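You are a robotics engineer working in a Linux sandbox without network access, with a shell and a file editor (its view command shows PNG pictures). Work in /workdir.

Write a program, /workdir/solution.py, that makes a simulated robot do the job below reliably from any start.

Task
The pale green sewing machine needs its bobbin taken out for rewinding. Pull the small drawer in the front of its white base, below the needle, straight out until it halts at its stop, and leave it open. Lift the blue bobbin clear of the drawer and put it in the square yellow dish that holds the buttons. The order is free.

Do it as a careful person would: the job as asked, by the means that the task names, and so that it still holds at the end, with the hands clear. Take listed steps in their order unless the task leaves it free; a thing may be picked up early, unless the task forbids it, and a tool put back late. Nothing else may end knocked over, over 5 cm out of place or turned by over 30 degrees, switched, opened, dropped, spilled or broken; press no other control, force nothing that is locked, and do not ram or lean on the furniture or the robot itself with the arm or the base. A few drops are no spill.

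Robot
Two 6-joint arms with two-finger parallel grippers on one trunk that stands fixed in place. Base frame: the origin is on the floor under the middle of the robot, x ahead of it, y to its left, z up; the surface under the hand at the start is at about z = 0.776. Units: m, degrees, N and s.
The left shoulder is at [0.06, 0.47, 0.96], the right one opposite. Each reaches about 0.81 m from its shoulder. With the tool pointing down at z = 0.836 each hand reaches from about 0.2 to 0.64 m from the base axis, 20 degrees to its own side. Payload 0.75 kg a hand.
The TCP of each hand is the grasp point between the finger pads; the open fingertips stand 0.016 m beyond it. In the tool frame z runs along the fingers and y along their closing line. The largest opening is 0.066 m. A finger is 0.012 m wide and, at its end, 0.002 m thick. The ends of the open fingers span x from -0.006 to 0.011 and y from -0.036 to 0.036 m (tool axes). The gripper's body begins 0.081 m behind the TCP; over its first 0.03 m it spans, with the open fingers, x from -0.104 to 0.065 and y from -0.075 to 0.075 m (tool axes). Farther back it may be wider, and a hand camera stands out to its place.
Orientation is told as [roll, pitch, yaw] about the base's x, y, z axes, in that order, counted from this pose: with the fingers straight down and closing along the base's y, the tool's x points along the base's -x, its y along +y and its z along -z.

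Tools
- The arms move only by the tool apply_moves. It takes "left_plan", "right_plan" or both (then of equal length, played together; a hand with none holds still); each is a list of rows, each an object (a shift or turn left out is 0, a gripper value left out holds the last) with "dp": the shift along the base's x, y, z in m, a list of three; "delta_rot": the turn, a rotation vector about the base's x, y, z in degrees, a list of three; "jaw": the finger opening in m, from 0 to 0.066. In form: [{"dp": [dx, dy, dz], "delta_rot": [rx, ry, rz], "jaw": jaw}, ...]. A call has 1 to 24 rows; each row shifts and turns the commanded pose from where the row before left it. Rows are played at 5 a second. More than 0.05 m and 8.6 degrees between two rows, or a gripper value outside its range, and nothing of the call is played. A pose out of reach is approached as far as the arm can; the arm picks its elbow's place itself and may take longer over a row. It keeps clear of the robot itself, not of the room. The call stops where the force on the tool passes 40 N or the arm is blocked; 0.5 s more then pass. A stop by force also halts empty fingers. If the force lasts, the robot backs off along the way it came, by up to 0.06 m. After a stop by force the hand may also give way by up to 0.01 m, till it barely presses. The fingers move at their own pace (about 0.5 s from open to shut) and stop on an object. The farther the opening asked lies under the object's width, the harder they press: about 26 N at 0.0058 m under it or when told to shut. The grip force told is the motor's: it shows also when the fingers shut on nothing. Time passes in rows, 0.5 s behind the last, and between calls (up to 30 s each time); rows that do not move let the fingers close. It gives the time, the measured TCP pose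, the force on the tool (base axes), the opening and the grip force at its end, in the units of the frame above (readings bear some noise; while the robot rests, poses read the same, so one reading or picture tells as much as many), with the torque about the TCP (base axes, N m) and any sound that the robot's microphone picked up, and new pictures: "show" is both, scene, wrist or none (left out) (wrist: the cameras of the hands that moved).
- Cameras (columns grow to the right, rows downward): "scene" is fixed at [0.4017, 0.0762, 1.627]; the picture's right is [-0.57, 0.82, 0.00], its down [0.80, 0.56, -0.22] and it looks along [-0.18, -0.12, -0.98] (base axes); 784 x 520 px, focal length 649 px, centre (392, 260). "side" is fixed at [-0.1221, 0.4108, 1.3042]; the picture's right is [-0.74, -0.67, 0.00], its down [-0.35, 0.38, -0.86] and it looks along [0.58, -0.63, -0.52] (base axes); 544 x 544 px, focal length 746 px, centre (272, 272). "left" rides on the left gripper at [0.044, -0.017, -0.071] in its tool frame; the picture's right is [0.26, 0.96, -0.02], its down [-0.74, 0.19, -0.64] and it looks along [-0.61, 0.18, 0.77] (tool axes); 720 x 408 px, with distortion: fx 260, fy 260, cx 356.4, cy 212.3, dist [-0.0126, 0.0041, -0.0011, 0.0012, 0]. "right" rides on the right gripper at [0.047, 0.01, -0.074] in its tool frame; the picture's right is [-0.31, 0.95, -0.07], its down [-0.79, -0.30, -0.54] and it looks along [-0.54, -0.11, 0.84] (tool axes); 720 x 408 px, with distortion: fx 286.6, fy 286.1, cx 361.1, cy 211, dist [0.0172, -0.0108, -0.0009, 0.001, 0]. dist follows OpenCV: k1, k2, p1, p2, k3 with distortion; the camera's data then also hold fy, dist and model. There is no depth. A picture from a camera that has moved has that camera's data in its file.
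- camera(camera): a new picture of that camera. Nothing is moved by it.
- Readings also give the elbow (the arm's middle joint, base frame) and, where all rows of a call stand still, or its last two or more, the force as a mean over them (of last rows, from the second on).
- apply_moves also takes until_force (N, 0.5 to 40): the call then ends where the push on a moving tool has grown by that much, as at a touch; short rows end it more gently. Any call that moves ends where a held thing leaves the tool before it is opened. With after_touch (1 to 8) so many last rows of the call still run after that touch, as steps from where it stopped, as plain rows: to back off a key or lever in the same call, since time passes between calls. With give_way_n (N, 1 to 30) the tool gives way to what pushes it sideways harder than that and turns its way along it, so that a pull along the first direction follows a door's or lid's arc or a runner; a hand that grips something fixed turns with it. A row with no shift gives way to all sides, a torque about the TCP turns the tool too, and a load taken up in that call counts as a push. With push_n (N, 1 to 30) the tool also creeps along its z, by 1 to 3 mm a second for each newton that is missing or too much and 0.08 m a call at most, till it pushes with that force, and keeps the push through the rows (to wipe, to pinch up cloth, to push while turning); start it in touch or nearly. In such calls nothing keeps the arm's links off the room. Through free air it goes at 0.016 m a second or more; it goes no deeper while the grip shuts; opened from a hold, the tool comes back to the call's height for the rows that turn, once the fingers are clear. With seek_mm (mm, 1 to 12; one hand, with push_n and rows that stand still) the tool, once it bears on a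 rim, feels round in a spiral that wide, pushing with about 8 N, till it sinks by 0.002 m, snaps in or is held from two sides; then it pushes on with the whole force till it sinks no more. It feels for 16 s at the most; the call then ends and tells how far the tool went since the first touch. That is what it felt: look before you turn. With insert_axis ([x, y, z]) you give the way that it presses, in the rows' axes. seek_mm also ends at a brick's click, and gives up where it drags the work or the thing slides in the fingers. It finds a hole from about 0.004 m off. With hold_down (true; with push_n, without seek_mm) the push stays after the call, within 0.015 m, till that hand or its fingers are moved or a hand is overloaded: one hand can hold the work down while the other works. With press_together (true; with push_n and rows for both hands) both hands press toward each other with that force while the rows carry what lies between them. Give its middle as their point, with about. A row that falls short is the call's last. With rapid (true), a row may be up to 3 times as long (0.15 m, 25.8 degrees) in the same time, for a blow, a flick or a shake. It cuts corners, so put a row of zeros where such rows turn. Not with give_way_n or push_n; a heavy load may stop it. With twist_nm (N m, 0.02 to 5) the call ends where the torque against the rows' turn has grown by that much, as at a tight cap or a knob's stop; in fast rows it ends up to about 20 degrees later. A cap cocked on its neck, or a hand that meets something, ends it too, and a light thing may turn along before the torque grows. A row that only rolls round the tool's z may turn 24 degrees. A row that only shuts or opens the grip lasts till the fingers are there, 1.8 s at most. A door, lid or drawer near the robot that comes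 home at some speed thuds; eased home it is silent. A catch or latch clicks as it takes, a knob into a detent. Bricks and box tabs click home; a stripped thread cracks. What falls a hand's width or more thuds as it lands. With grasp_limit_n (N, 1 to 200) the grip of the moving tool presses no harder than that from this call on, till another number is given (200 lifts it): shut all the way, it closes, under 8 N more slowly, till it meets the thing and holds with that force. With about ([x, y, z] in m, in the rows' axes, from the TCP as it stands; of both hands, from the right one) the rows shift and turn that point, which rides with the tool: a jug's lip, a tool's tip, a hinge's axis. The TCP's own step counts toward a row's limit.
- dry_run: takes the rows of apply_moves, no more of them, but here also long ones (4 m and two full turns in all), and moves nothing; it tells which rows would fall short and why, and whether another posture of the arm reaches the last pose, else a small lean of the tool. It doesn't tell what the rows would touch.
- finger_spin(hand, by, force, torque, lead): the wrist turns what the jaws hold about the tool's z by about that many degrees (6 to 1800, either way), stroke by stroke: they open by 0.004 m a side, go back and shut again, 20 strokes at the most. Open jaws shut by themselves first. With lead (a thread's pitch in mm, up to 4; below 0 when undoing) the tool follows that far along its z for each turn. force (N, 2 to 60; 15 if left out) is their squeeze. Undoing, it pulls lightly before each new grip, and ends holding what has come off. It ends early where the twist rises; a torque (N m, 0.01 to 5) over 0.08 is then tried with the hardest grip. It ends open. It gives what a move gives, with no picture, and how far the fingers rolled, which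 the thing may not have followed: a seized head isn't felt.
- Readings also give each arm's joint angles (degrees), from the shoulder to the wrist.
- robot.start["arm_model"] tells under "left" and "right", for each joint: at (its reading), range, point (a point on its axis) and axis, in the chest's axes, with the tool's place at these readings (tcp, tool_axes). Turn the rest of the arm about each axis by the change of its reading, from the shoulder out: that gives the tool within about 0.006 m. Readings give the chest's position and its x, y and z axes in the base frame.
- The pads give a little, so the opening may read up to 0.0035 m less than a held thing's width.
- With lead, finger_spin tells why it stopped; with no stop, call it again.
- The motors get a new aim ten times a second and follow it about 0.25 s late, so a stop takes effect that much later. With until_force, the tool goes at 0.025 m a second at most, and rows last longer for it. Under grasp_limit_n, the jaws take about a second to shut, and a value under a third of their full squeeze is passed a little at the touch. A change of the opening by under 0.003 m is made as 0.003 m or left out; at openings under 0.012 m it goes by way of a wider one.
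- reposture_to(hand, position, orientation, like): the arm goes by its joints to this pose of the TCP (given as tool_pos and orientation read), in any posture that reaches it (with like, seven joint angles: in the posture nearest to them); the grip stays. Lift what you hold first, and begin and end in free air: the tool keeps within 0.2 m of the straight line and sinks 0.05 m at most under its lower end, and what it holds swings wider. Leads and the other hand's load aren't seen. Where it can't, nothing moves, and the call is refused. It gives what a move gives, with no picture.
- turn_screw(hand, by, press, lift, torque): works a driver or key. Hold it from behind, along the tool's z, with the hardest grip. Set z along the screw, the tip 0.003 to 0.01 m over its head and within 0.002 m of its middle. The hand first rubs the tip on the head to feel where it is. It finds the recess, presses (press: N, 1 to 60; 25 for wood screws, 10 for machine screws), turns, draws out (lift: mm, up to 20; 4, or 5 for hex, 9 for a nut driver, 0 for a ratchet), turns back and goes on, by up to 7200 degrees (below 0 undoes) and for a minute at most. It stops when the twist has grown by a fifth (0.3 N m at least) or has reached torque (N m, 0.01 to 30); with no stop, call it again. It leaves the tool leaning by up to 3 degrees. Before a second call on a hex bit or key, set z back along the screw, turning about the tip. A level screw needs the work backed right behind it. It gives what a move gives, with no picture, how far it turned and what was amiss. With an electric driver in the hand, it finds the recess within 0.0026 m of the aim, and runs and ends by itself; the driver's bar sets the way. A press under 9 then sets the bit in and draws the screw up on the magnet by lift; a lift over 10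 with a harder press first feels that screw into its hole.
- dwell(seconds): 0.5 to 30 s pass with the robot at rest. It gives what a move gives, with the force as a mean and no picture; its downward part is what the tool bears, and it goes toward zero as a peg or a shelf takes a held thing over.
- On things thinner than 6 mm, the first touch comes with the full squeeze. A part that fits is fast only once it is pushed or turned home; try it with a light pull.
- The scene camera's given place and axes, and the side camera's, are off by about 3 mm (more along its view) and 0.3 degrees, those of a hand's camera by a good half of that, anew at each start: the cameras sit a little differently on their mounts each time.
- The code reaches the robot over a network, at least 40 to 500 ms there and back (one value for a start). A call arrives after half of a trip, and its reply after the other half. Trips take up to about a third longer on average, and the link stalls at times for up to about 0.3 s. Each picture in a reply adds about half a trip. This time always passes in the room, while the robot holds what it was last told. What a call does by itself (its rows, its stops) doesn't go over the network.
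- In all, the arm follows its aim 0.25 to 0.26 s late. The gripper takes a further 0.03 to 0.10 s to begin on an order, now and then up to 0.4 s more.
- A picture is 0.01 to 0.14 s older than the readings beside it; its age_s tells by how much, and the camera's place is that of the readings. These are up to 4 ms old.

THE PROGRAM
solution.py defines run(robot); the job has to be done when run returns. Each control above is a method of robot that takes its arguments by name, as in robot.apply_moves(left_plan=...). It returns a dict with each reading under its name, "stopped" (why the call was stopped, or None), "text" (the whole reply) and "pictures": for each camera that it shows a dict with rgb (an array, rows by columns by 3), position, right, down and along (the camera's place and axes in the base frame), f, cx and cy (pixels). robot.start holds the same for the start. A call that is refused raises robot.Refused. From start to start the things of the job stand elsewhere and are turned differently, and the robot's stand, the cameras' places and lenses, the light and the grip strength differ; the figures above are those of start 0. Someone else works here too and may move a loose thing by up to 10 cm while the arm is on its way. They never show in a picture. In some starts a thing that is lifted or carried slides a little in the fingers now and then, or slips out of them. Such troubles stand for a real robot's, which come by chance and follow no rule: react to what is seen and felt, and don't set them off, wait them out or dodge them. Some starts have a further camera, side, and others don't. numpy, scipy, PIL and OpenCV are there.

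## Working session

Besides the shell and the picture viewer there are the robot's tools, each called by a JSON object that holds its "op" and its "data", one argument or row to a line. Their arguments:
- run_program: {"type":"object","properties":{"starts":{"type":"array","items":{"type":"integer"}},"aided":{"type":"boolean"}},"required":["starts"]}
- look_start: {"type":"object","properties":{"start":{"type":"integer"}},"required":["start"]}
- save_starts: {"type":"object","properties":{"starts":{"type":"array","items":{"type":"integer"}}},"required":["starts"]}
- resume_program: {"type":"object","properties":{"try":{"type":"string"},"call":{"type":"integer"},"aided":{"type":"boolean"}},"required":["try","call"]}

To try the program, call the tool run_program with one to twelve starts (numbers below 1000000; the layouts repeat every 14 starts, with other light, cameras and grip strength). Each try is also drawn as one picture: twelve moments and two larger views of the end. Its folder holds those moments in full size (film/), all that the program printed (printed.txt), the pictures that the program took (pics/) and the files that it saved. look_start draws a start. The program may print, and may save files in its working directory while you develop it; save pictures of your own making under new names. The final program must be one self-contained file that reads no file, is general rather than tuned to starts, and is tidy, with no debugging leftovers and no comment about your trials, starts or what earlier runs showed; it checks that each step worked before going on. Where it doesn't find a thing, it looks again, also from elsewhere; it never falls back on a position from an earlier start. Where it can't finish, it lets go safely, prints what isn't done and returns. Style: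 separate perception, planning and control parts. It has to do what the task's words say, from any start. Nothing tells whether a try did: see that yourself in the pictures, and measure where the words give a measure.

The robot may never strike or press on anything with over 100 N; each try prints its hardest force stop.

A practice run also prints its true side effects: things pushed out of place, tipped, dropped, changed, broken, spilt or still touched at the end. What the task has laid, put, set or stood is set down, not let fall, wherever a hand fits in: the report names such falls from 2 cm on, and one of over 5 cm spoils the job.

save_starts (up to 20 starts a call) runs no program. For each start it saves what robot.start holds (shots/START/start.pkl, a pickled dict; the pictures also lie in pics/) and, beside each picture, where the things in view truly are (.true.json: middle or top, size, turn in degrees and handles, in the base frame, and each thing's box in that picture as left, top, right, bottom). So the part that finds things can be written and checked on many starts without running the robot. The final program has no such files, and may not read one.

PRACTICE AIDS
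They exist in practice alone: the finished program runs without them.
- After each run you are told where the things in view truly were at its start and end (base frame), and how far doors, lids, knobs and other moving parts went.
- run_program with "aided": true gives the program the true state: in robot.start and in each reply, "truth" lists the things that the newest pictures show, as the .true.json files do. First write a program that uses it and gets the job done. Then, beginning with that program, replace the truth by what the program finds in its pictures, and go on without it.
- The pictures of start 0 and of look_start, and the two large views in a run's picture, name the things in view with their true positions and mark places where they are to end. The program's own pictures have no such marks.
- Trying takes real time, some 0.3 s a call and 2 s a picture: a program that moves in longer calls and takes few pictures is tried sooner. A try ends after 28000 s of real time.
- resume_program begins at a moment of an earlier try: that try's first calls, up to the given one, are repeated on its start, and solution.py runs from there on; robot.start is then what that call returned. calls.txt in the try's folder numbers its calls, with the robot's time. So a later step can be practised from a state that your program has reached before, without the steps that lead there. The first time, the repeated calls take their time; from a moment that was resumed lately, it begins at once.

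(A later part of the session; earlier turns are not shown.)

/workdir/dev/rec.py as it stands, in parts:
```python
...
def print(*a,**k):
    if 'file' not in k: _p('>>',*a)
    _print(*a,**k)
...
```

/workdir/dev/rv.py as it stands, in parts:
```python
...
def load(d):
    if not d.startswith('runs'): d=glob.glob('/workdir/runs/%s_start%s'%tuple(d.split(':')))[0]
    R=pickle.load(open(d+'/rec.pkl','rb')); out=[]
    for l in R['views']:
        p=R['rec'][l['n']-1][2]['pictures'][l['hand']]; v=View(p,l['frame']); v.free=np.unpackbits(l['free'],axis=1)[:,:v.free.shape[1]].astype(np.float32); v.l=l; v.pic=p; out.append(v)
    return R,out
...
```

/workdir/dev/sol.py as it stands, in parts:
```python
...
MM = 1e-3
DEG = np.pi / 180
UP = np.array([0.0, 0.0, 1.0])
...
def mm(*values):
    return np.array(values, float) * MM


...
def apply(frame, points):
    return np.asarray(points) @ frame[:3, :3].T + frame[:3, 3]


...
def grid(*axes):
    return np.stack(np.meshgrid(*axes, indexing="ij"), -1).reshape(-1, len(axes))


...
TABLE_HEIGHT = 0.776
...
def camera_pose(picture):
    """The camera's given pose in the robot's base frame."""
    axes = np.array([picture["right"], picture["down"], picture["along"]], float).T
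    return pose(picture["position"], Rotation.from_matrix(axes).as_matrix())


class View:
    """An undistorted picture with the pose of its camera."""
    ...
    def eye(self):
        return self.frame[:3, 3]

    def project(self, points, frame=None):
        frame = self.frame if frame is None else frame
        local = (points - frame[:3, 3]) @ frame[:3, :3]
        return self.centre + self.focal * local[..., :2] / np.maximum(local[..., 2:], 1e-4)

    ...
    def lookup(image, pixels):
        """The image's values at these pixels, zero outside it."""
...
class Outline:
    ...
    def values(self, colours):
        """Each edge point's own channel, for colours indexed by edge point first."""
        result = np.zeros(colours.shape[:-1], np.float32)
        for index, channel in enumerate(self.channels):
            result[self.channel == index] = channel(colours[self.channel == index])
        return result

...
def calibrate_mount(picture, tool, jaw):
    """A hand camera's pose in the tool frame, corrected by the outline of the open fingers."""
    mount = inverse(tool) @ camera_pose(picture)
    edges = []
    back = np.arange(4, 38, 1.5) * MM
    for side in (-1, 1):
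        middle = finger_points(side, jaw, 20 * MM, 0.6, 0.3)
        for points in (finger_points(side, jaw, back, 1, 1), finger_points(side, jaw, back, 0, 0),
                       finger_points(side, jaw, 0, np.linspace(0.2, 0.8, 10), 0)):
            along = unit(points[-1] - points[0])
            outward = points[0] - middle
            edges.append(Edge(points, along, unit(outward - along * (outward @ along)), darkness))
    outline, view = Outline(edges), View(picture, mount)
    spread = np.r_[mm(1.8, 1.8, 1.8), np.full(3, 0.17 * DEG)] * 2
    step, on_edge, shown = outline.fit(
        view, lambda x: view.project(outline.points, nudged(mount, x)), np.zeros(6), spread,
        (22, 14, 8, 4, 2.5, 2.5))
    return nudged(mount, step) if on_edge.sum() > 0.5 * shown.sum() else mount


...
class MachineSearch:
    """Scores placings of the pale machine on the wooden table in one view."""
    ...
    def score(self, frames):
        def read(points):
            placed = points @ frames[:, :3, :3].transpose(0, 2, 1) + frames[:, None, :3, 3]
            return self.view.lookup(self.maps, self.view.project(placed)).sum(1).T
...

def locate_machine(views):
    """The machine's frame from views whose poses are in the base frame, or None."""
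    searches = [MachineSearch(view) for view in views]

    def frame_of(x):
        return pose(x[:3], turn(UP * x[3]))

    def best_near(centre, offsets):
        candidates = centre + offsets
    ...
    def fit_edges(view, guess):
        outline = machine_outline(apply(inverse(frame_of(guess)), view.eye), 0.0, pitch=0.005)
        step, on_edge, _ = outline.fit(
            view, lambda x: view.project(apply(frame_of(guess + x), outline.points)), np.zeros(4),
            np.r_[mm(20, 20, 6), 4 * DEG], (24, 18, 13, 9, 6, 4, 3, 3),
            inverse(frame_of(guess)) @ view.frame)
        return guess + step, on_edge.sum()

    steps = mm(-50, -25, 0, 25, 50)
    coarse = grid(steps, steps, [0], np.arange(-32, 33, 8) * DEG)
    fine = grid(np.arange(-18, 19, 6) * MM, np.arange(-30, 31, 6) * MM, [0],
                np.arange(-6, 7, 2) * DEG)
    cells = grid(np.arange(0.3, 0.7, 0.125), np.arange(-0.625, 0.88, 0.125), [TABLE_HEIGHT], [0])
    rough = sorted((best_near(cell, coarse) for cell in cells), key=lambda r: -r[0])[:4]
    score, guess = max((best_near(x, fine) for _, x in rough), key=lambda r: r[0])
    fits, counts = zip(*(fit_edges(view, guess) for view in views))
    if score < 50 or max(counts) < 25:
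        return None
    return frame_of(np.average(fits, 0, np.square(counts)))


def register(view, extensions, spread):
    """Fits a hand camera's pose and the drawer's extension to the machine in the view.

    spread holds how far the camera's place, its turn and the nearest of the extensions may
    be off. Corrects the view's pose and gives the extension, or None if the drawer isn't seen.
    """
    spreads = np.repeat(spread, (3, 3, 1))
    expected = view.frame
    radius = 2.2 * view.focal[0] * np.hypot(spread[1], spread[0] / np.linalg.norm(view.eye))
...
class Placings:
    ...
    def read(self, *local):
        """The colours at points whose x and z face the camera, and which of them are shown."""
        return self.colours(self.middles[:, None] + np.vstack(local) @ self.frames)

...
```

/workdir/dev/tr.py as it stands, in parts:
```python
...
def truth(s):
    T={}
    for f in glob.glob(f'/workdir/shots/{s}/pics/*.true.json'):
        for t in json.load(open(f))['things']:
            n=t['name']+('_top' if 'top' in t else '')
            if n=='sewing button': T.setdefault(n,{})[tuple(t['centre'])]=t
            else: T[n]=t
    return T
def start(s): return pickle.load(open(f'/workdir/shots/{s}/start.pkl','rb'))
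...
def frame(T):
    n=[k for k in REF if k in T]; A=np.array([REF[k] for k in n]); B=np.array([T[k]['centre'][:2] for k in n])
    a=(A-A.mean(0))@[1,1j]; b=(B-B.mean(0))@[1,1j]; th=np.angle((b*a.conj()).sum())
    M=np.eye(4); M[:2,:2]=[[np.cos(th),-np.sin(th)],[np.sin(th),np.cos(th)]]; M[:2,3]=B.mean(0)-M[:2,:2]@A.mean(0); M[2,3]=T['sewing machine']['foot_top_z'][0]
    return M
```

```bash
cd /workdir && cat dev/rec.py dev/build.sh dev/sum.sh dev/lg.sh dev/rv.py dev/ed.py dev/t_loc.py; ls; ls runs 2>/dev/null | tail
```

```text
# ---- dev only: recording and logging
import pickle as _pk, time as _time, traceback as _tb
_LOG=open('log.txt','w'); _REC=[]; _ST={'truth':{},'n':0,'job':None}; _VIEWS=[]
def _p(*a): print('%3d'%_ST['n'],*a,file=_LOG,flush=True)
def _v(x,k=1000): return '('+' '.join('%.1f'%(a*k) for a in x)+')'
def _ang(T):
    if T is None: return 'None'
    a=Rotation.from_matrix(T[:3,:3]@POINTING_DOWN).as_euler('ZXY',degrees=True); return 'h%.0f p%.0f r%.0f'%(a[0],-a[2],a[1])
class _Robot:
    def __init__(s,r): s._r=r; s.start=r.start; s.Refused=r.Refused; s._truth(r.start)
    def _truth(s,r):
        for t in r.get('truth') or []:
            if 'centre' in t and t['name']!='sewing button':
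                old=_ST['truth'].get(t['name']); _ST['truth'][t['name']]=t
                if old and t['name'] not in('fitted bobbin','sewing machine bobbin drawer') and np.linalg.norm(np.subtract(old['centre'],t['centre']))>.004: _p('!! MOVED',t['name'],old['centre'],t['centre'])
    def __getattr__(s,n):
        def f(**k):
            _ST['n']+=1
            try: r=getattr(s._r,n)(**k)
            except s.Refused as e: _p('!! REFUSED',n,e); _REC.append((n,k,str(e))); raise
            _REC.append((n,k,r)); s._truth(r)
            if n!='camera': _ST['last']=r
            if r.get('stopped'): _p('!! STOPPED',r['stopped'])
            odd=[l for l in r['text'].split('\n') if not l.startswith(('left','right','time','chest'))or 'short' in l]
            odd=[l for l in odd if 'so far' not in l]
            if odd and n!='camera': _p('!! TEXT',odd)
            return r
        return f
def _wrap(owner,name,after):
    f=owner[name] if isinstance(owner,dict) else getattr(owner,name)
    def g(*a,**k):
        r=f(*a,**k)
        try: after(r,*a,**k)
        except Exception: _p('logerr',name,_tb.format_exc())
        return r
    if isinstance(owner,dict): owner[name]=g
    else: setattr(owner,name,g)
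def _trueM():
    T=_ST['truth']
    if 'M' not in _ST:
        REF={'sewing machine':(0.095,-0.1243),'sewing machine start button':(0.037,-0.2443),'sewing machine power switch':(0.030,-0.2993),'sewing machine bobbin winder':(0.107,-0.2593),'sewing machine needle bar':(0.089,0),'sewing machine hand wheel':(0.101,-0.3433),'sewing machine presser foot':(0.110,0.0427)}
        n=[k for k in REF if k in T]; A=np.array([REF[k] for k in n]); B=np.array([T[k]['centre'][:2] for k in n])
        a=(A-A.mean(0))@[1,1j]; b=(B-B.mean(0))@[1,1j]; th=np.angle((b*a.conj()).sum())
        M=pose([0,0,T['sewing machine']['foot_top_z'][0]],turn(UP*th)); M[:2,3]=B.mean(0)-M[:2,:2]@A.mean(0)
        if 'sewing machine needle bar' not in T: return M
        _ST['M']=M
    return _ST['M']
def _t(name):
    t=_ST['truth'].get(name)
    if not t: return ''
    return 'TRUE '+('%.1f'%(t['now']*1000) if 'now' in t else _v(apply(inverse(_trueM()),t['centre']))+' tilt %s'%t.get('tilt'))
def _force(a): return _v(_ST['last'][a.name+'_ft_force'],1)
_wrap(Hand,'go',lambda r,h,g,*a,**k:_p('  go',h.arm.name[0],_v(apply(g,PAD)),_ang(g),'miss',_v(h.miss(g)),'jaw %.1f'%(h.arm.jaw*1000),'' if k.get('free',True) else 'contact'))
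_wrap(Arm,'urge',lambda r,a,o,**k:_p('  urge',_v(o),'->',_v(apply(_ST['crew'].hand.tool,PAD)) if _ST['crew'].hand else '',_force(a)))
for _n in('shut','open_by'): _wrap(Arm,_n,lambda r,a,*x,_n=_n:_p('  %s %s -> %.1f'%(_n,x,a.jaw*1000),_ST['last'][a.name+'_gripper_force'],_v(_ST['crew'].hand.place)))
def _pic(v,h): _ST['before']=h.tool; v.n=_ST['n']; _VIEWS.append((v,dict(n=v.n,exp=v.frame,hand=h.arm.name,jaw=h.arm.jaw,mount=h.mount,truth=dict(_ST['truth']),e=h.scene.extension,dish=h.scene.dish and (h.scene.dish.frame,h.scene.dish.side)))); _p('picture',_t('fitted bobbin'))
_wrap(Hand,'picture',_pic)
def _fix(vs,j,frame):
    for i,v in enumerate(vs): v.n=_ST['n']-len(vs)+1+i; _VIEWS.append((v,dict(n=v.n,exp=v.frame,hand=j.fixed_cameras[i],truth=dict(_ST['truth']),e=j.scene.extension if j.scene else 0,dish=j.scene and j.scene.dish and (j.scene.dish.frame,j.scene.dish.side))))
_wrap(Crew,'fixed_views',_fix)
_wrap(Hand,'take_bearings',lambda r,h,v,**k:_p('bearings',r,'q %.2f'%getattr(v,'quality',-1),'ext %.1f'%(h.scene.extension*1000),_t('sewing machine bobbin drawer'),'jump',_v(h.miss(_ST['before'])),_v(difference(h.tool,_ST['before'])[3:],57.3)))
_b=lambda r: r and '%s %s c%.2f'%(_v(r.middle),'up' if r.upright else _v(r.axis,1),r.certainty)
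_wrap(globals(),'find_bobbin_near',lambda r,*a,**k:_p('bobbin',_b(r),_t('fitted bobbin')))
_wrap(globals(),'suspect_bobbins',lambda r,*a,**k:_p('suspects',[_b(x) for x in r],_t('fitted bobbin')))
_wrap(globals(),'bite',lambda r,*a:len(r)==1 and _ST['crew'].hand and np.allclose(a[0][0],_ST['crew'].hand.tool) and _p('bite %.1f'%(r[0]*1000)))
_wrap(globals(),'find_dish',lambda r,*a,**k:_p('dish',r and (_v(r.middle),_v(r.free_spot),'c%.2f'%r.certainty),_t('button saucer')))
_wrap(globals(),'locate_machine',lambda r,*a,**k:_p('machine',None if r is None else (_v(r[:3,3]),'err',_v(difference(r,_trueM())*[1,1,1,.0573,.0573,.0573]) if _ST['truth'] else '')))
for _n in('bobbin_grip','handle_grip'): _wrap(Planner,_n,lambda r,p,*a,_n=_n,**k:_p(_n,'LR'[int(p.kinematics.shoulder[1]<0)],_ang(r.tool),'jaw %.1f merit %.1f'%(r.jaw*1000,r.merit)))
_wrap(Job,'__init__',lambda r,j,*a:_ST.update(job=j,crew=j.crew))
_wrap(Job,'next_step',lambda r,j:_p('==',r.__name__))
_run=run; _print=print
def print(*a,**k):
    if 'file' not in k: _p('>>',*a)
    _print(*a,**k)
def run(robot):
    t=_time.process_time()
    try: _run(_Robot(robot))
    finally:
        _p('cpu %.0f'%(_time.process_time()-t),[np.degrees(a.learnt).round(1).tolist() for a in _ST['crew'].arms])
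        _pk.dump(dict(start=robot.start,rec=_REC,M=_ST.get('M'),views=[dict(d,frame=v.frame,free=np.packbits(v.free>.99,axis=1)) for v,d in _VIEWS]),open('rec.pkl','wb'))
_pick=Job.pick_up
def _pick2(j,*a): j.crew.hand.picture(); return _pick(j,*a)
Job.pick_up=_pick2
_wrap(Hand,'descend',lambda r,h,g:_p('  descended',_v(apply(g,PAD)),'miss',_v(h.miss(g))))
_wrap(Arm,'turn_command',lambda r,a,c:_p('  creep',_v(apply(_ST['crew'].hand.tool,PAD))))
#!/bin/bash
# build.sh [extra files...]: concatenates the parts (and dev-only extras) into solution.py
cd /workdir; cat dev/src/*.py > dev/sol.py; cat dev/sol.py "$@" > solution.py
#!/bin/bash
# sum.sh RUN : one line of steps per start, plus anything odd
for d in /workdir/runs/$1_start*; do echo "${d##*start}: $(grep '==' $d/log.txt | awk '{printf "%s%s ", substr($3,1,4), $1}') $(grep cpu $d/log.txt | awk '{print "cpu",$3}')"; grep '>>\|!!\|logerr' $d/log.txt | grep -v "Done:" | cut -c1-170 | head -${2:-8}; done
#!/bin/bash
# lg.sh RUN START from to : log lines for calls from..to
awk -v a=$3 -v b=$4 '$1+0>=a && $1+0<=b && $1 ~ /^[0-9]+$/' /workdir/runs/$1_start$2/log.txt | grep -v "handle_grip\|logerr\|bite 0.0" | sed 's/ tilt 0//; s/-0\.0/0/g; s/ jaw / j/; s/contact/c/; s/bearings True/B/; s/TRUE/T/; s/  */ /g' | cut -c1-140
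"""rv.py RUNDIR [n...] : montage of the run's pictures with overlays"""
import pickle,sys,cv2,glob
sys.path.insert(0,'/workdir/dev')
from mont import mont
from sol import *
from ov3 import dots,wire,crop
def load(d):
    if not d.startswith('runs'): d=glob.glob('/workdir/runs/%s_start%s'%tuple(d.split(':')))[0]
    R=pickle.load(open(d+'/rec.pkl','rb')); out=[]
    for l in R['views']:
        p=R['rec'][l['n']-1][2]['pictures'][l['hand']]; v=View(p,l['frame']); v.free=np.unpackbits(l['free'],axis=1)[:,:v.free.shape[1]].astype(np.float32); v.l=l; v.pic=p; out.append(v)
    return R,out
if __name__=='__main__':
    ims=[];lab=[]
    for a in sys.argv[2:]:
        d,*ns=a.split(','); R,V=load(d)
        for v in V:
            l=v.l
            if ns and str(l['n']) not in ns: continue
            im=(255*(v.rgb[...,::-1]/255)**.85).astype(np.uint8).copy()
            cv2.drawContours(im,cv2.findContours(np.uint8(v.free<.5),cv2.RETR_LIST,cv2.CHAIN_APPROX_SIMPLE)[0],-1,(255,0,255),1)
            if l['hand'][0] in 'lr': dots(im,v.project(machine_outline(v.eye,l['e']).points),(0,0,255),.8)
            ims.append(cv2.resize(im,None,fx=408/im.shape[0],fy=408/im.shape[0],interpolation=cv2.INTER_AREA)); lab.append('%s %d'%(d,l['n']))
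    sc=float(sys.argv[1]); mont(ims,int(2.5/sc),'/workdir/dev/a.png',sc,lab)
def rep(f,a,b,n=1):
    f='/workdir/dev/src/'+f; s=open(f).read(); assert s.count(a)>=1,('missing',a[:60]); assert n==0 or s.count(a)==n,('count',s.count(a),a[:60]); open(f,'w').write(s.replace(a,b))
def between(f,a,b,new):
    f='/workdir/dev/src/'+f; s=open(f).read(); i=s.index(a); j=s.index(b,i+1) if b else len(s); open(f,'w').write(s[:i]+new+s[j:])
import sys,time; sys.path.insert(0,'/workdir/dev')
from tr import truth,start,frame; from sol import *
np.set_printoptions(suppress=True,precision=1,linewidth=200)
E={}
for s in range(60):
    d=start(s);M=frame(truth(s))
    for cs in (('scene',),('scene','side')):
        t=time.time(); F=locate_machine([View(d['pictures'][c],camera_pose(d['pictures'][c])) for c in cs])
        if F is None: print(s,cs,'none'); continue
        e=difference(F,M)[[0,1,2,5]]/[MM,MM,MM,DEG]; E.setdefault(cs,[]).append(e)
        if np.abs(e[:3]).max()>11 or abs(e[3])>1.2: print(s,cs,e)
for k,v in E.items(): print(k,np.mean(v,0),np.std(v,0),np.abs(v).max(0))
print(time.time()-t)
dev
log.txt
pics
runs
shots
solution.py
start0
014_start22
014_start23
014_start25
014_start26
015_start101
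015_start103
015_start105
015_start107
015_start109
015_start111
```

```bash
cd /workdir && dev/lg.sh 015 101 0 30; ls runs/015_start101 runs/015_start101/pics | head -30; cat dev/mont.py dev/tr.py
```

```text
 0 machine ('(535.5 527.0 783.9)', 'err', '')
 0 == survey
 1 urge (-50.2 0.0 0.0) -> (10.5 0.2 2.7)
 3 urge (-105.3 0.0 0.0) -> (11.6 1.1 3.7)
 6 machine None
 7 machine None
 8 machine ('(356.1 -244.9 778.0)', 'err', '')
 10 dish None 
 10 dish None 
 10 == open_drawer
 10 bobbin_grip L None j26.2 merit -inf
 10 bobbin_grip R h-15 p25 r0 j26.2 merit -5.9
 14 go l (-43.6 37.0 113.1) h60 p-50 r-30 miss (-0.1 1.4 -2.4) j66.0 
 15 picture 
 15 bearings False q 0.22 ext 0.0 jump (0.0 0.0 0.0) (0.0 0.0 0.0)
 17 go l (6.6 50.2 97.8) h120 p-50 r30 miss (-1.6 -1.8 9.9) j65.5 
 18 picture 
 18 bearings False q 0.37 ext 0.0 jump (0.0 0.0 0.0) (0.0 0.0 0.0)
 19 go l (-21.7 28.3 117.1) h105 p-50 r0 miss (5.1 3.6 -3.3) j66.0 
 20 picture 
 20 bearings False q 0.36 ext 0.0 jump (0.0 0.0 0.0) (0.0 0.0 0.0)
 20 >> Setback: the drawer is not where it was expected
 21 creep (-14.7 34.3 109.3)
 22 open_by (0.007,) -> 66.0 0.1 (-14.7 34.3 109.3)
 23 == survey
 24 !! TEXT ['left hand out of reach, approached as far as the arm can: row 2 (row 2: the arm would meet the other arm; short by 0.008 m and
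 24 urge (-48.1 0.0 117.6) -> (-21.4 38.2 95.8) (13.8 -25.0 -5.0)
 26 urge (-1.2 0.0 0.0) -> (8.9 -12.8 2.6)
 28 urge (-0.5 0.0 0.0) -> (-7.6 -13.0 -7.5)
runs/015_start101:
calls.txt
film
film.png
log.txt
pics
printed.txt
rec.pkl
solution.py

runs/015_start101/pics:
000_left.json
000_left.png
000_right.json
000_right.png
000_scene.json
000_scene.png
000_side.json
000_side.png
006_scene.json
006_scene.png
007_side.json
007_side.png
008_left.json
008_left.png
009_right.json
009_right.png
010_scene.json
010_scene.png
011_side.json
import cv2, numpy as np, sys
def mont(ims, cols, out, scale=1.0, labels=None):
    ims=[cv2.resize(i,None,fx=scale,fy=scale,interpolation=cv2.INTER_AREA if scale<1 else cv2.INTER_CUBIC) if scale!=1 else i.copy() for i in ims]
    h=max(i.shape[0] for i in ims); w=max(i.shape[1] for i in ims)
    rows=(len(ims)+cols-1)//cols
    M=np.zeros((rows*h,cols*w,3),np.uint8)
    for k,i in enumerate(ims):
        if labels: cv2.putText(i,str(labels[k]),(4,16),0,0.55,(0,255,255),2)
        M[k//cols*h:k//cols*h+i.shape[0],k%cols*w:k%cols*w+i.shape[1]]=i
    cv2.imwrite(out,M)
if __name__=='__main__':
    out,cols,scale=sys.argv[1],int(sys.argv[2]),float(sys.argv[3])
    fs=sys.argv[4:]
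    mont([cv2.imread(f) for f in fs],cols,out,scale,[f.replace('/pics/','/').replace('shots/','').replace('tries/','')[-30:] for f in fs])
import json,pickle,glob,numpy as np,sys
def truth(s):
    T={}
    for f in glob.glob(f'/workdir/shots/{s}/pics/*.true.json'):
        for t in json.load(open(f))['things']:
            n=t['name']+('_top' if 'top' in t else '')
            if n=='sewing button': T.setdefault(n,{})[tuple(t['centre'])]=t
            else: T[n]=t
    return T
def start(s): return pickle.load(open(f'/workdir/shots/{s}/start.pkl','rb'))
if __name__=='__main__':
  for s in map(int,sys.argv[1:]):
    T=truth(s); d=start(s)
    D=T.get('sewing machine bobbin drawer',{}); B=T.get('fitted bobbin',{}); S=T.get('button saucer',{}); M=T['sewing machine']
    print(s,list(d['pictures']),'M',M['centre'],M['size'],M['yaw'],M['foot_top_z'])
    print('   D',D.get('centre'),D.get('handles'),D.get('axis'),D.get('now'),D.get('shut_open'),'B',B.get('centre'),B.get('size'),B.get('tilt'))
    print('   S',S.get('centre'),S.get('size'),S.get('yaw'),'L',d['left_tool_pos'],'R',d['right_tool_pos'], 'scene',d['pictures']['scene']['position'], len(T['sewing button']))
    print('   ',[k for k in T if not k.startswith('sewing')])
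REF={'sewing machine':(0.095,-0.1243),'sewing machine bobbin drawer':(0.018,0),'sewing machine start button':(0.037,-0.2443),'sewing machine power switch':(0.030,-0.2993),'sewing machine bobbin winder':(0.107,-0.2593),'sewing machine needle bar':(0.089,0),'sewing machine hand wheel':(0.101,-0.3433),'sewing machine presser foot':(0.110,0.0427)}
def frame(T):
    n=[k for k in REF if k in T]; A=np.array([REF[k] for k in n]); B=np.array([T[k]['centre'][:2] for k in n])
    a=(A-A.mean(0))@[1,1j]; b=(B-B.mean(0))@[1,1j]; th=np.angle((b*a.conj()).sum())
    M=np.eye(4); M[:2,:2]=[[np.cos(th),-np.sin(th)],[np.sin(th),np.cos(th)]]; M[:2,3]=B.mean(0)-M[:2,:2]@A.mean(0); M[2,3]=T['sewing machine']['foot_top_z'][0]
    return M
```

```bash
cd /workdir && ls runs/015_start101/pics/*.png | head -20; P=runs/015_start101/pics; python dev/mont.py dev/a.png 3 0.7 $P/000_scene.png $P/000_side.png $P/006_scene.png $P/007_side.png $P/008_left.png $P/009_right.png; dev/lg.sh 015 101 28 45
```

```text
runs/015_start101/pics/000_left.png
runs/015_start101/pics/000_right.png
runs/015_start101/pics/000_scene.png
runs/015_start101/pics/000_side.png
runs/015_start101/pics/006_scene.png
runs/015_start101/pics/007_side.png
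runs/015_start101/pics/008_left.png
runs/015_start101/pics/009_right.png
runs/015_start101/pics/010_scene.png
runs/015_start101/pics/011_side.png
runs/015_start101/pics/019_left.png
runs/015_start101/pics/023_left.png
runs/015_start101/pics/026_left.png
runs/015_start101/pics/038_scene.png
runs/015_start101/pics/039_side.png
runs/015_start101/pics/040_scene.png
runs/015_start101/pics/041_side.png
runs/015_start101/pics/047_left.png
runs/015_start101/pics/050_left.png
runs/015_start101/pics/054_left.png
 28 urge (-0.5 0.0 0.0) -> (-7.6 -13.0 -7.5)
 31 machine ('(534.6 527.0 784.5)', 'err', '')
 33 dish ('(-70.8 -102.1 -0.1)', '(-70.8 -102.1 3.4)', 'c0.58') 
 33 dish ('(-69.6 -99.6 -0.4)', '(-69.6 -99.6 3.1)', 'c1.00') 
 33 == open_drawer
 33 bobbin_grip L h172 p-5 r0 j30.2 merit -1.9
 33 bobbin_grip R None j26.2 merit -inf
 35 go l (-95.5 -40.3 113.3) h-0 p-0 r0 miss (1.0 1.4 0.7) j66.0 
 36 go l (-80.5 -15.3 105.3) h-0 p-0 r0 miss (3.0 0.2 0.1) j66.0 
 37 picture 
 37 B q 0.97 ext 0.0 jump (3.6 0 -2.5) (3.6 -0.2 -2.7)
 38 go l (-37.1 0.0 67.4) h-0 p30 r0 miss (-0.3 -1.4 -0.4) j61.9 
 39 picture 
 39 B q 0.84 ext 0.0 jump (-0.6 -0.1 -0.6) (-0.5 0.4 -0.6)
 40 go l (-25.1 0.0 40.4) h-0 p30 r0 miss (2.5 -1.4 1.0) j61.9 
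 41 go l (-25.1 0.0 40.4) h-0 p30 r0 miss (0.1 0.7 -1.0) j61.9 
 42 picture 
 42 B q 0.81 ext 0.3 jump (-0.6 -0.5 0.3) (0.0 0.1 -0.7)
 43 go l (-17.1 0.0 22.4) h-0 p30 r0 miss (1.1 -0.8 0.1) j61.9 
 44 go l (-17.1 0.0 22.4) h-0 p30 r0 miss (-0.8 0.1 0.2) j61.9 
 45 shut () -> 44.2 33.0 (-18.0 0.2 22.6)
```

View /workdir/dev/a.png

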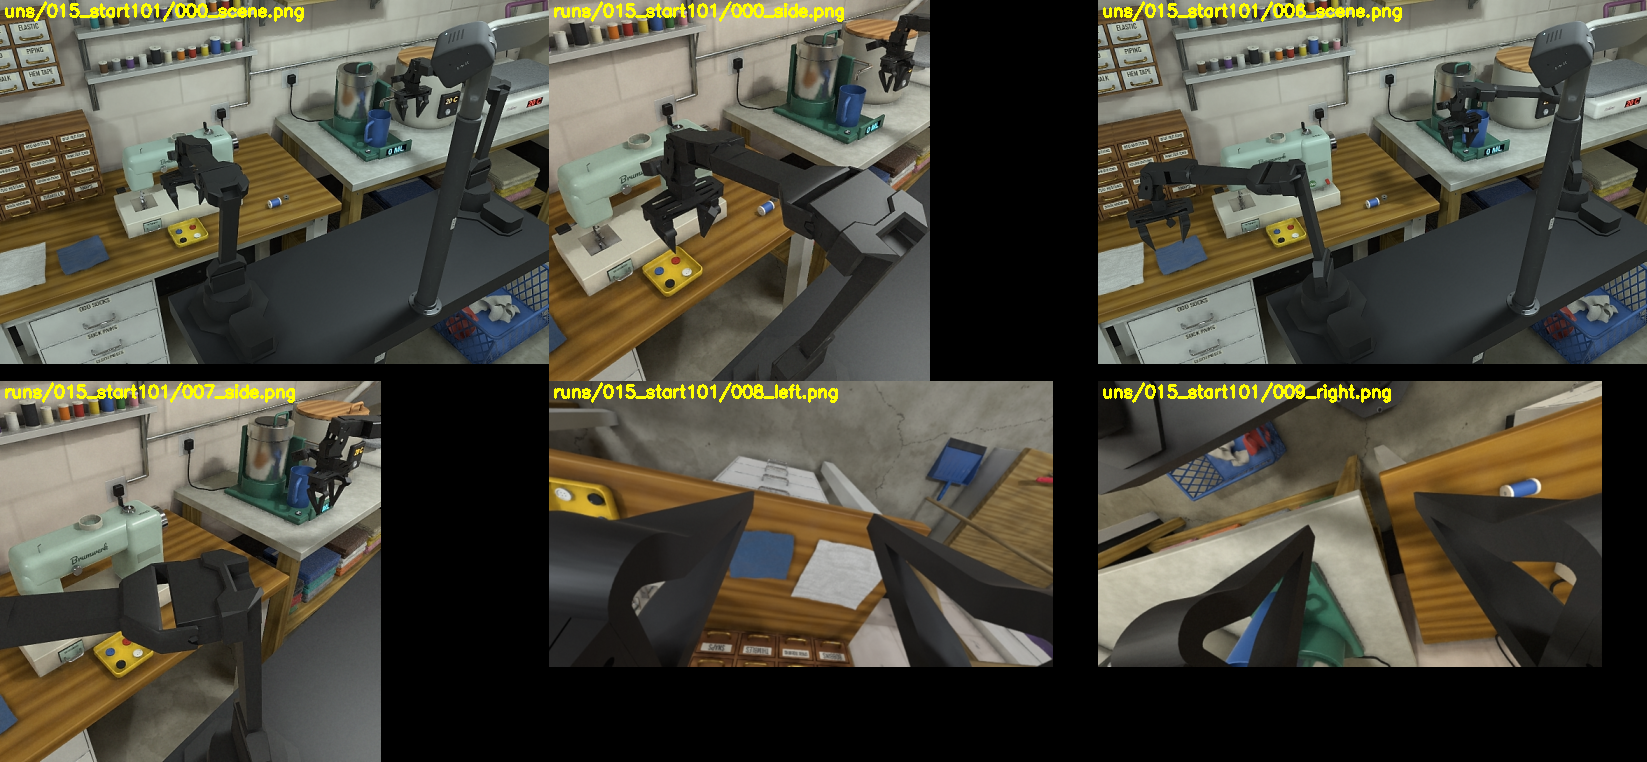

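```bash
cd /workdir/dev && cat > tmp.py <<'EOF'
import sys,glob,pickle; sys.path.insert(0,'/workdir/dev')
import sol; from sol import *
from tr import truth,start,frame
from rv import load
src=open('/workdir/dev/src/20_machine.py').read()
i=src.index('def locate_machine'); j=src.index('def register')
f=src[i:j].replace('step, on_edge, _ =','step, on_edge, shown =').replace('return guess + step, on_edge.sum()','return guess + step, (on_edge.sum(),shown.sum())')
f=f[:f.index('    if score < 50')]+'    return score,guess,fits,counts\n'
exec(f.replace('locate_machine','loc'),sol.__dict__)
np.set_printoptions(suppress=True,precision=0,linewidth=200)
def show(tag,views,M):
    sc,g,fits,c=sol.loc(views)
    e=np.linalg.norm(g[:2]-M[:2,3])*1000
    print(tag,'score %.0f'%sc,'err %.0f'%e,'FALSE' if e>60 else '',' '.join('%d/%d'%x for x in c),[round(np.linalg.norm(x[:2]-M[:2,3])*1000) for x in fits])
for d in sorted(glob.glob('/workdir/runs/01[345]_start*')):
    s=int(d.split('start')[1]); R,V=load(d.replace('/workdir/runs/','').replace('_start',':'))
    M=frame(truth(s%14))
    st=R['start']['pictures']
    show('%d start'%s,[View(st[c],camera_pose(st[c])) for c in('scene','side') if c in st],M)
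    fx=[v for v in V if v.l['hand'] in('scene','side')][:sum(c in st for c in('scene','side'))]
    show('%d parked'%s,fx,M)
    if s==101:
        for n in (7,8):
            p=list(R['rec'][n-1][2]['pictures'].values())[0]; show('hand',[View(p,camera_pose(p))],M)
EOF
python tmp.py
```

```text
0 start score 344 err 4  52/77 68/73 [5, 2]
0 parked score 413 err 3  63/77 77/77 [5, 1]
10 start score 413 err 7  103/106 64/77 [2, 3]
10 parked score 449 err 4  89/91 63/77 [4, 3]
13 start score 325 err 11  68/77 64/68 [6, 11]
13 parked score 227 err 16  63/75 4/4 [7, 17]
3 start score 407 err 7  57/68 79/97 [6, 4]
3 parked score 424 err 7  56/68 83/94 [6, 4]
5 start score 403 err 4  87/89 68/69 [3, 3]
5 parked score 434 err 4  89/89 68/70 [3, 3]
7 start score 331 err 10  70/81 63/64 [4, 5]
7 parked score 413 err 10  74/81 63/64 [4, 6]
15 start score 311 err 3  62/72 64/73 [7, 3]
15 parked score 216 err 3  70/72 0/0 [7, 3]
16 start score 202 err 25  62/74 24/62 [13, 26]
16 parked score 218 err 16  71/76 0/0 [10, 16]
18 start score 264 err 11  66/87 38/60 [9, 1]
18 parked score 353 err 12  83/87 24/28 [9, 7]
20 start score 434 err 4  73/85 39/39 [5, 4]
20 parked score 318 err 4  72/85 25/25 [5, 4]
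22 start score 361 err 6  72/87 78/78 [4, 4]
22 parked score 368 err 4  80/87 77/77 [4, 5]
23 start score 276 err 4  59/80 43/53 [2, 2]
23 parked score 395 err 3  78/80 47/53 [1, 1]
25 start score 412 err 12  59/81 58/58 [3, 5]
25 parked score 439 err 8  68/81 54/55 [3, 5]
26 start score 269 err 9  66/79 60/64 [3, 12]
26 parked score 220 err 1  66/79 15/15 [4, 7]
101 start score 335 err 19  26/32 74/83 [17, 3]
101 parked score 166 err 772 FALSE 23/30 13/53 [765, 804]
hand score 43 err 97 FALSE 19/169 [120]
hand score 68 err 783 FALSE 123/209 [792]
103 start score 320 err 8  51/81 75/78 [8, 2]
103 parked score 330 err 11  81/81 27/30 [6, 6]
105 start score 400 err 6  85/88 72/76 [4, 1]
105 parked score 376 err 6  83/88 62/62 [4, 1]
107 start score 421 err 6  60/79 97/97 [4, 2]
107 parked score 444 err 6  79/79 89/91 [0, 2]
109 start score 322 err 5  68/86 51/59 [3, 6]
109 parked score 425 err 1  84/86 39/40 [3, 13]
111 start score 297 err 16  55/68 67/67 [6, 10]
111 parked score 174 err 16  55/68 0/0 [6, 16]
```

```bash
cd /workdir/dev && cat > tmp.py <<'EOF'
import sys,glob,pickle; sys.path.insert(0,'/workdir/dev')
import sol; from sol import *
from tr import truth,start,frame
from rv import load
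np.set_printoptions(suppress=True,precision=2,linewidth=200)
def frames_of(c):
    F=np.tile(np.eye(4),(len(c),1,1)); F[:,:3,3]=c[:,:3]; F[:,:3,:3]=Rotation.from_rotvec(c[:,3:]*UP).as_matrix(); return F
def parts(S,x):
    F=frames_of(x[None])
    def read(p): return S.view.lookup(S.maps,S.view.project(apply(F[0],p)))
    w,g=read(S.white),read(S.green)
    tw=w[:,2].sum()/(w[:,0].sum()+1); tg=g[:,2]/(g[:,0]+1e-3)
    return 'w%4.1f g%4.1f tw%5.2f tg%5.2f'%(w[:,0].sum(),g[:,0].sum(),tw,g[:,2].sum()/(g[:,0].sum()+1))
steps=mm(-50,-25,0,25,50); coarse=grid(steps,steps,[0],np.arange(-32,33,8)*DEG)
fine=grid(np.arange(-18,19,6)*MM,np.arange(-30,31,6)*MM,[0],np.arange(-6,7,2)*DEG)
cells=grid(np.arange(0.3,0.7,0.125),np.arange(-0.625,0.88,0.125),[TABLE_HEIGHT],[0])
for s in list(range(0,42)):
    d=start(s); M=frame(truth(s)); out=[]
    for c in ('scene','side'):
        if c not in d['pictures']: continue
        S=MachineSearch(View(d['pictures'][c],camera_pose(d['pictures'][c])))
        def bn(x,o):
            sc=S.score(frames_of(x+o)); return sc.max(),(x+o)[sc.argmax()]
        r=[bn(x,coarse) for x in cells]
        t=bn(np.r_[M[:2,3],TABLE_HEIGHT,np.arctan2(M[1,0],M[0,0])],fine)
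        f=max((q for q in r if np.linalg.norm(q[1][:2]-M[:2,3])>.2),key=lambda q:q[0]); f=bn(f[1],fine)
        out.append('T%4.0f %s F%4.0f %s'%(t[0],parts(S,t[1]),f[0],parts(S,f[1])))
    print('%2d'%s,' | '.join(out))
EOF
python tmp.py
```

```text
 0 T 179 w28.1 g31.8 tw-0.06 tg 0.03 F  84 w15.0 g17.7 tw-0.06 tg 0.02 | T 167 w31.5 g21.3 tw-0.03 tg 0.07 F  81 w17.1 g11.3 tw-0.04 tg 0.00
 1 T 196 w32.0 g30.0 tw-0.06 tg 0.05 F  55 w15.0 g17.4 tw-0.05 tg 0.02 | T 198 w31.9 g27.3 tw-0.03 tg 0.08 F  70 w20.1 g10.7 tw-0.03 tg 0.06
 2 T 210 w25.9 g34.9 tw-0.09 tg 0.02 F  69 w24.0 g15.6 tw-0.03 tg 0.02 | T 213 w32.0 g27.3 tw-0.05 tg 0.05 F  94 w21.0 g32.0 tw-0.08 tg 0.01
 3 T 213 w31.9 g38.2 tw-0.04 tg 0.07 F  76 w15.3 g25.0 tw-0.04 tg 0.05 | T 206 w28.4 g35.0 tw 0.02 tg 0.13 F  31 w 2.0 g 4.0 tw 0.02 tg-0.03
 4 T 128 w21.9 g12.0 tw-0.02 tg 0.08 F  59 w13.0 g14.9 tw-0.04 tg 0.07 | T 145 w25.6 g19.3 tw-0.01 tg 0.08 F  87 w29.2 g20.8 tw-0.03 tg-0.03
 5 T 224 w32.0 g38.7 tw-0.03 tg 0.07 F  54 w13.0 g18.7 tw-0.02 tg 0.06 | T 182 w31.9 g26.0 tw-0.06 tg 0.06 F 108 w23.7 g37.3 tw-0.01 tg 0.05
 6 T 234 w31.7 g37.2 tw-0.08 tg 0.04 F  68 w25.5 g17.7 tw-0.03 tg 0.03 | T 156 w18.2 g32.4 tw 0.01 tg 0.10 F  92 w19.4 g18.0 tw 0.00 tg 0.04
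 7 T 210 w30.2 g37.7 tw-0.10 tg 0.01 F 100 w14.9 g21.3 tw-0.10 tg-0.02 | T 121 w27.5 g 6.9 tw-0.09 tg-0.00 F  90 w22.9 g14.7 tw-0.08 tg-0.02
 8 T 159 w29.8 g20.0 tw 0.01 tg 0.13 F  53 w 9.0 g 2.0 tw 0.02 tg 0.02 | T 170 w30.8 g21.9 tw-0.02 tg 0.08 F 104 w31.2 g33.0 tw 0.01 tg-0.00
 9 T 199 w29.2 g33.9 tw-0.07 tg 0.03 F  89 w15.0 g24.9 tw-0.08 tg 0.01 | T 109 w28.4 g 5.9 tw-0.09 tg-0.00 F  52 w23.1 g 4.1 tw-0.09 tg-0.08
10 T 212 w32.0 g25.3 tw 0.06 tg 0.14 F  99 w31.1 g25.6 tw 0.07 tg 0.09 | T 202 w31.9 g30.5 tw-0.06 tg 0.03 F  52 w14.1 g23.2 tw-0.04 tg 0.02
11 T 157 w23.9 g19.2 tw-0.02 tg 0.09 F  89 w15.5 g23.1 tw-0.03 tg 0.07 | T 185 w30.8 g21.6 tw-0.02 tg 0.09 F  55 w13.6 g 0.4 tw 0.01 tg 0.04
12 T 178 w30.7 g18.6 tw-0.13 tg-0.02 F  48 w 0.0 g 0.0 tw 0.00 tg 0.00 | T 191 w29.1 g27.1 tw 0.02 tg 0.14 F  54 w14.2 g10.9 tw 0.02 tg 0.14
13 T 209 w30.5 g32.0 tw-0.00 tg 0.10 F 107 w17.2 g26.0 tw-0.01 tg 0.08 | T 127 w29.0 g10.5 tw-0.04 tg 0.06 F  52 w14.2 g 3.6 tw-0.11 tg-0.06
14 T 169 w22.4 g22.1 tw-0.04 tg 0.06 F  50 w11.0 g 4.4 tw-0.03 tg-0.03 | T 198 w30.0 g31.2 tw-0.09 tg 0.02 F 104 w21.6 g14.6 tw-0.06 tg 0.00
15 T 202 w30.4 g32.7 tw-0.12 tg-0.01 F  68 w15.7 g15.4 tw-0.11 tg-0.03 | T 120 w29.6 g 9.8 tw-0.01 tg 0.07 F  55 w18.0 g 2.5 tw 0.00 tg 0.10
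16 T 139 w13.8 g21.0 tw-0.04 tg 0.07 F  53 w10.0 g 8.0 tw-0.03 tg-0.03 | T  85 w20.4 g 3.3 tw-0.02 tg 0.04 F  85 w28.2 g34.0 tw-0.06 tg-0.04
17 T 210 w31.5 g34.9 tw 0.04 tg 0.15 F  59 w19.2 g18.8 tw 0.02 tg 0.04 | T 180 w22.8 g32.5 tw 0.02 tg 0.14 F  62 w15.9 g16.0 tw 0.04 tg-0.01
18 T 166 w22.6 g20.5 tw 0.02 tg 0.14 F  69 w15.8 g29.2 tw-0.00 tg 0.09 | T 108 w14.9 g15.3 tw-0.05 tg 0.07 F  92 w18.4 g26.2 tw-0.06 tg-0.04
19 T 167 w25.6 g22.2 tw-0.05 tg 0.03 F  26 w 0.0 g 0.0 tw 0.00 tg 0.00 | T 227 w32.0 g39.4 tw-0.07 tg 0.02 F 105 w30.3 g33.7 tw-0.04 tg-0.02
20 T 227 w31.8 g42.3 tw 0.02 tg 0.13 F  60 w24.5 g21.0 tw 0.07 tg 0.13 | T 210 w31.8 g39.4 tw-0.05 tg 0.06 F  50 w 1.6 g18.8 tw-0.03 tg-0.08
21 T 196 w30.2 g36.8 tw-0.03 tg 0.09 F  99 w14.1 g26.1 tw-0.04 tg 0.08 | T 173 w29.9 g24.2 tw-0.05 tg 0.07 F  45 w10.0 g 7.3 tw-0.05 tg 0.06
22 T 157 w30.8 g17.1 tw-0.07 tg 0.05 F  30 w 4.4 g 2.0 tw-0.05 tg-0.04 | T 210 w31.8 g31.7 tw-0.02 tg 0.09 F 103 w17.8 g15.5 tw-0.04 tg 0.04
23 T 120 w19.1 g14.4 tw-0.11 tg-0.01 F  31 w 0.0 g 0.0 tw 0.00 tg 0.00 | T 162 w20.0 g35.7 tw-0.09 tg 0.01 F  60 w11.6 g10.2 tw-0.09 tg 0.01
24 T 206 w31.6 g31.5 tw-0.11 tg-0.00 F  55 w18.4 g 9.2 tw-0.06 tg 0.01 | T 218 w31.9 g37.1 tw 0.03 tg 0.14 F  63 w23.8 g35.1 tw 0.04 tg 0.12
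25 T 202 w31.1 g32.9 tw-0.03 tg 0.07 F 120 w17.6 g26.1 tw-0.03 tg 0.06 | T 221 w32.0 g27.9 tw-0.05 tg 0.06 F  86 w19.9 g12.7 tw-0.04 tg 0.00
26 T 200 w30.5 g29.5 tw-0.08 tg 0.03 F  75 w10.8 g26.4 tw-0.09 tg 0.00 | T  87 w23.6 g 2.9 tw-0.08 tg-0.00 F  80 w29.4 g13.7 tw-0.13 tg-0.14
27 T 142 w17.3 g24.2 tw-0.03 tg 0.07 F  81 w14.0 g22.2 tw-0.03 tg 0.05 | T 124 w23.2 g16.3 tw-0.04 tg 0.01 F 111 w32.0 g39.8 tw-0.04 tg-0.05
28 T 215 w31.6 g36.5 tw-0.00 tg 0.11 F  90 w15.5 g22.0 tw-0.01 tg 0.10 | T 209 w31.5 g31.0 tw-0.07 tg 0.05 F 128 w31.6 g25.3 tw-0.06 tg-0.02
29 T 239 w31.8 g42.0 tw-0.10 tg 0.01 F  36 w21.0 g36.8 tw-0.10 tg-0.10 | T 184 w31.8 g23.1 tw-0.05 tg 0.07 F  70 w23.0 g16.0 tw-0.09 tg-0.11
30 T 174 w21.2 g27.5 tw-0.08 tg 0.05 F  52 w11.8 g 4.5 tw-0.06 tg-0.05 | T 162 w27.9 g25.8 tw-0.16 tg-0.04 F  72 w16.4 g25.3 tw-0.14 tg-0.07
31 T 228 w32.0 g34.9 tw-0.05 tg 0.06 F  35 w 0.0 g 0.0 tw 0.00 tg 0.00 | T 131 w21.4 g12.2 tw-0.14 tg-0.05 F  46 w13.5 g24.4 tw-0.14 tg-0.07
32 T 121 w14.8 g13.9 tw-0.02 tg 0.08 F  29 w 1.8 g 0.0 tw 0.00 tg 0.00 | T 213 w31.9 g39.9 tw 0.03 tg 0.13 F  57 w17.3 g31.4 tw 0.02 tg 0.10
33 T 141 w17.7 g31.9 tw-0.09 tg 0.04 F  43 w13.6 g20.8 tw-0.10 tg 0.00 | T 203 w31.7 g30.6 tw-0.01 tg 0.10 F  99 w31.3 g27.7 tw 0.09 tg 0.08
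34 T 210 w31.9 g33.8 tw-0.02 tg 0.08 F  70 w26.8 g17.5 tw 0.01 tg 0.08 | T 115 w31.0 g 7.0 tw-0.02 tg 0.06 F  74 w16.7 g19.8 tw-0.02 tg-0.01
35 T 198 w31.5 g37.3 tw-0.05 tg 0.06 F  97 w15.7 g20.0 tw-0.06 tg 0.04 | T 190 w31.1 g29.3 tw-0.08 tg 0.04 F 117 w28.7 g39.6 tw-0.04 tg 0.02
36 T 226 w31.8 g38.5 tw-0.06 tg 0.04 F  71 w15.8 g28.8 tw-0.07 tg 0.01 | T 223 w31.9 g32.1 tw 0.06 tg 0.15 F 103 w19.2 g17.8 tw 0.04 tg 0.11
37 T 112 w10.6 g35.5 tw-0.07 tg 0.04 F  52 w13.6 g 7.9 tw-0.07 tg-0.06 | T 180 w27.3 g33.9 tw-0.05 tg 0.06 F  34 w 4.9 g 0.0 tw-0.05 tg 0.00
38 T 215 w31.9 g36.0 tw-0.01 tg 0.09 F  72 w12.4 g20.5 tw-0.02 tg 0.06 | T 203 w31.9 g38.9 tw-0.10 tg 0.00 F  34 w26.5 g34.0 tw-0.06 tg-0.02
39 T 198 w26.6 g34.5 tw 0.00 tg 0.11 F  82 w11.0 g28.9 tw-0.01 tg 0.07 | T 202 w29.9 g28.4 tw 0.03 tg 0.14 F 100 w22.3 g25.9 tw 0.00 tg 0.04
40 T 119 w21.5 g13.6 tw-0.03 tg 0.08 F  45 w 9.5 g17.5 tw-0.02 tg-0.03 | T  86 w18.7 g 5.4 tw 0.05 tg 0.14 F  59 w24.4 g23.0 tw 0.04 tg 0.05
41 T 210 w31.0 g34.5 tw-0.05 tg 0.05 F 114 w17.7 g29.3 tw-0.06 tg 0.02 | T 140 w18.2 g25.5 tw-0.05 tg 0.05 F  55 w17.3 g22.9 tw-0.07 tg-0.06
```

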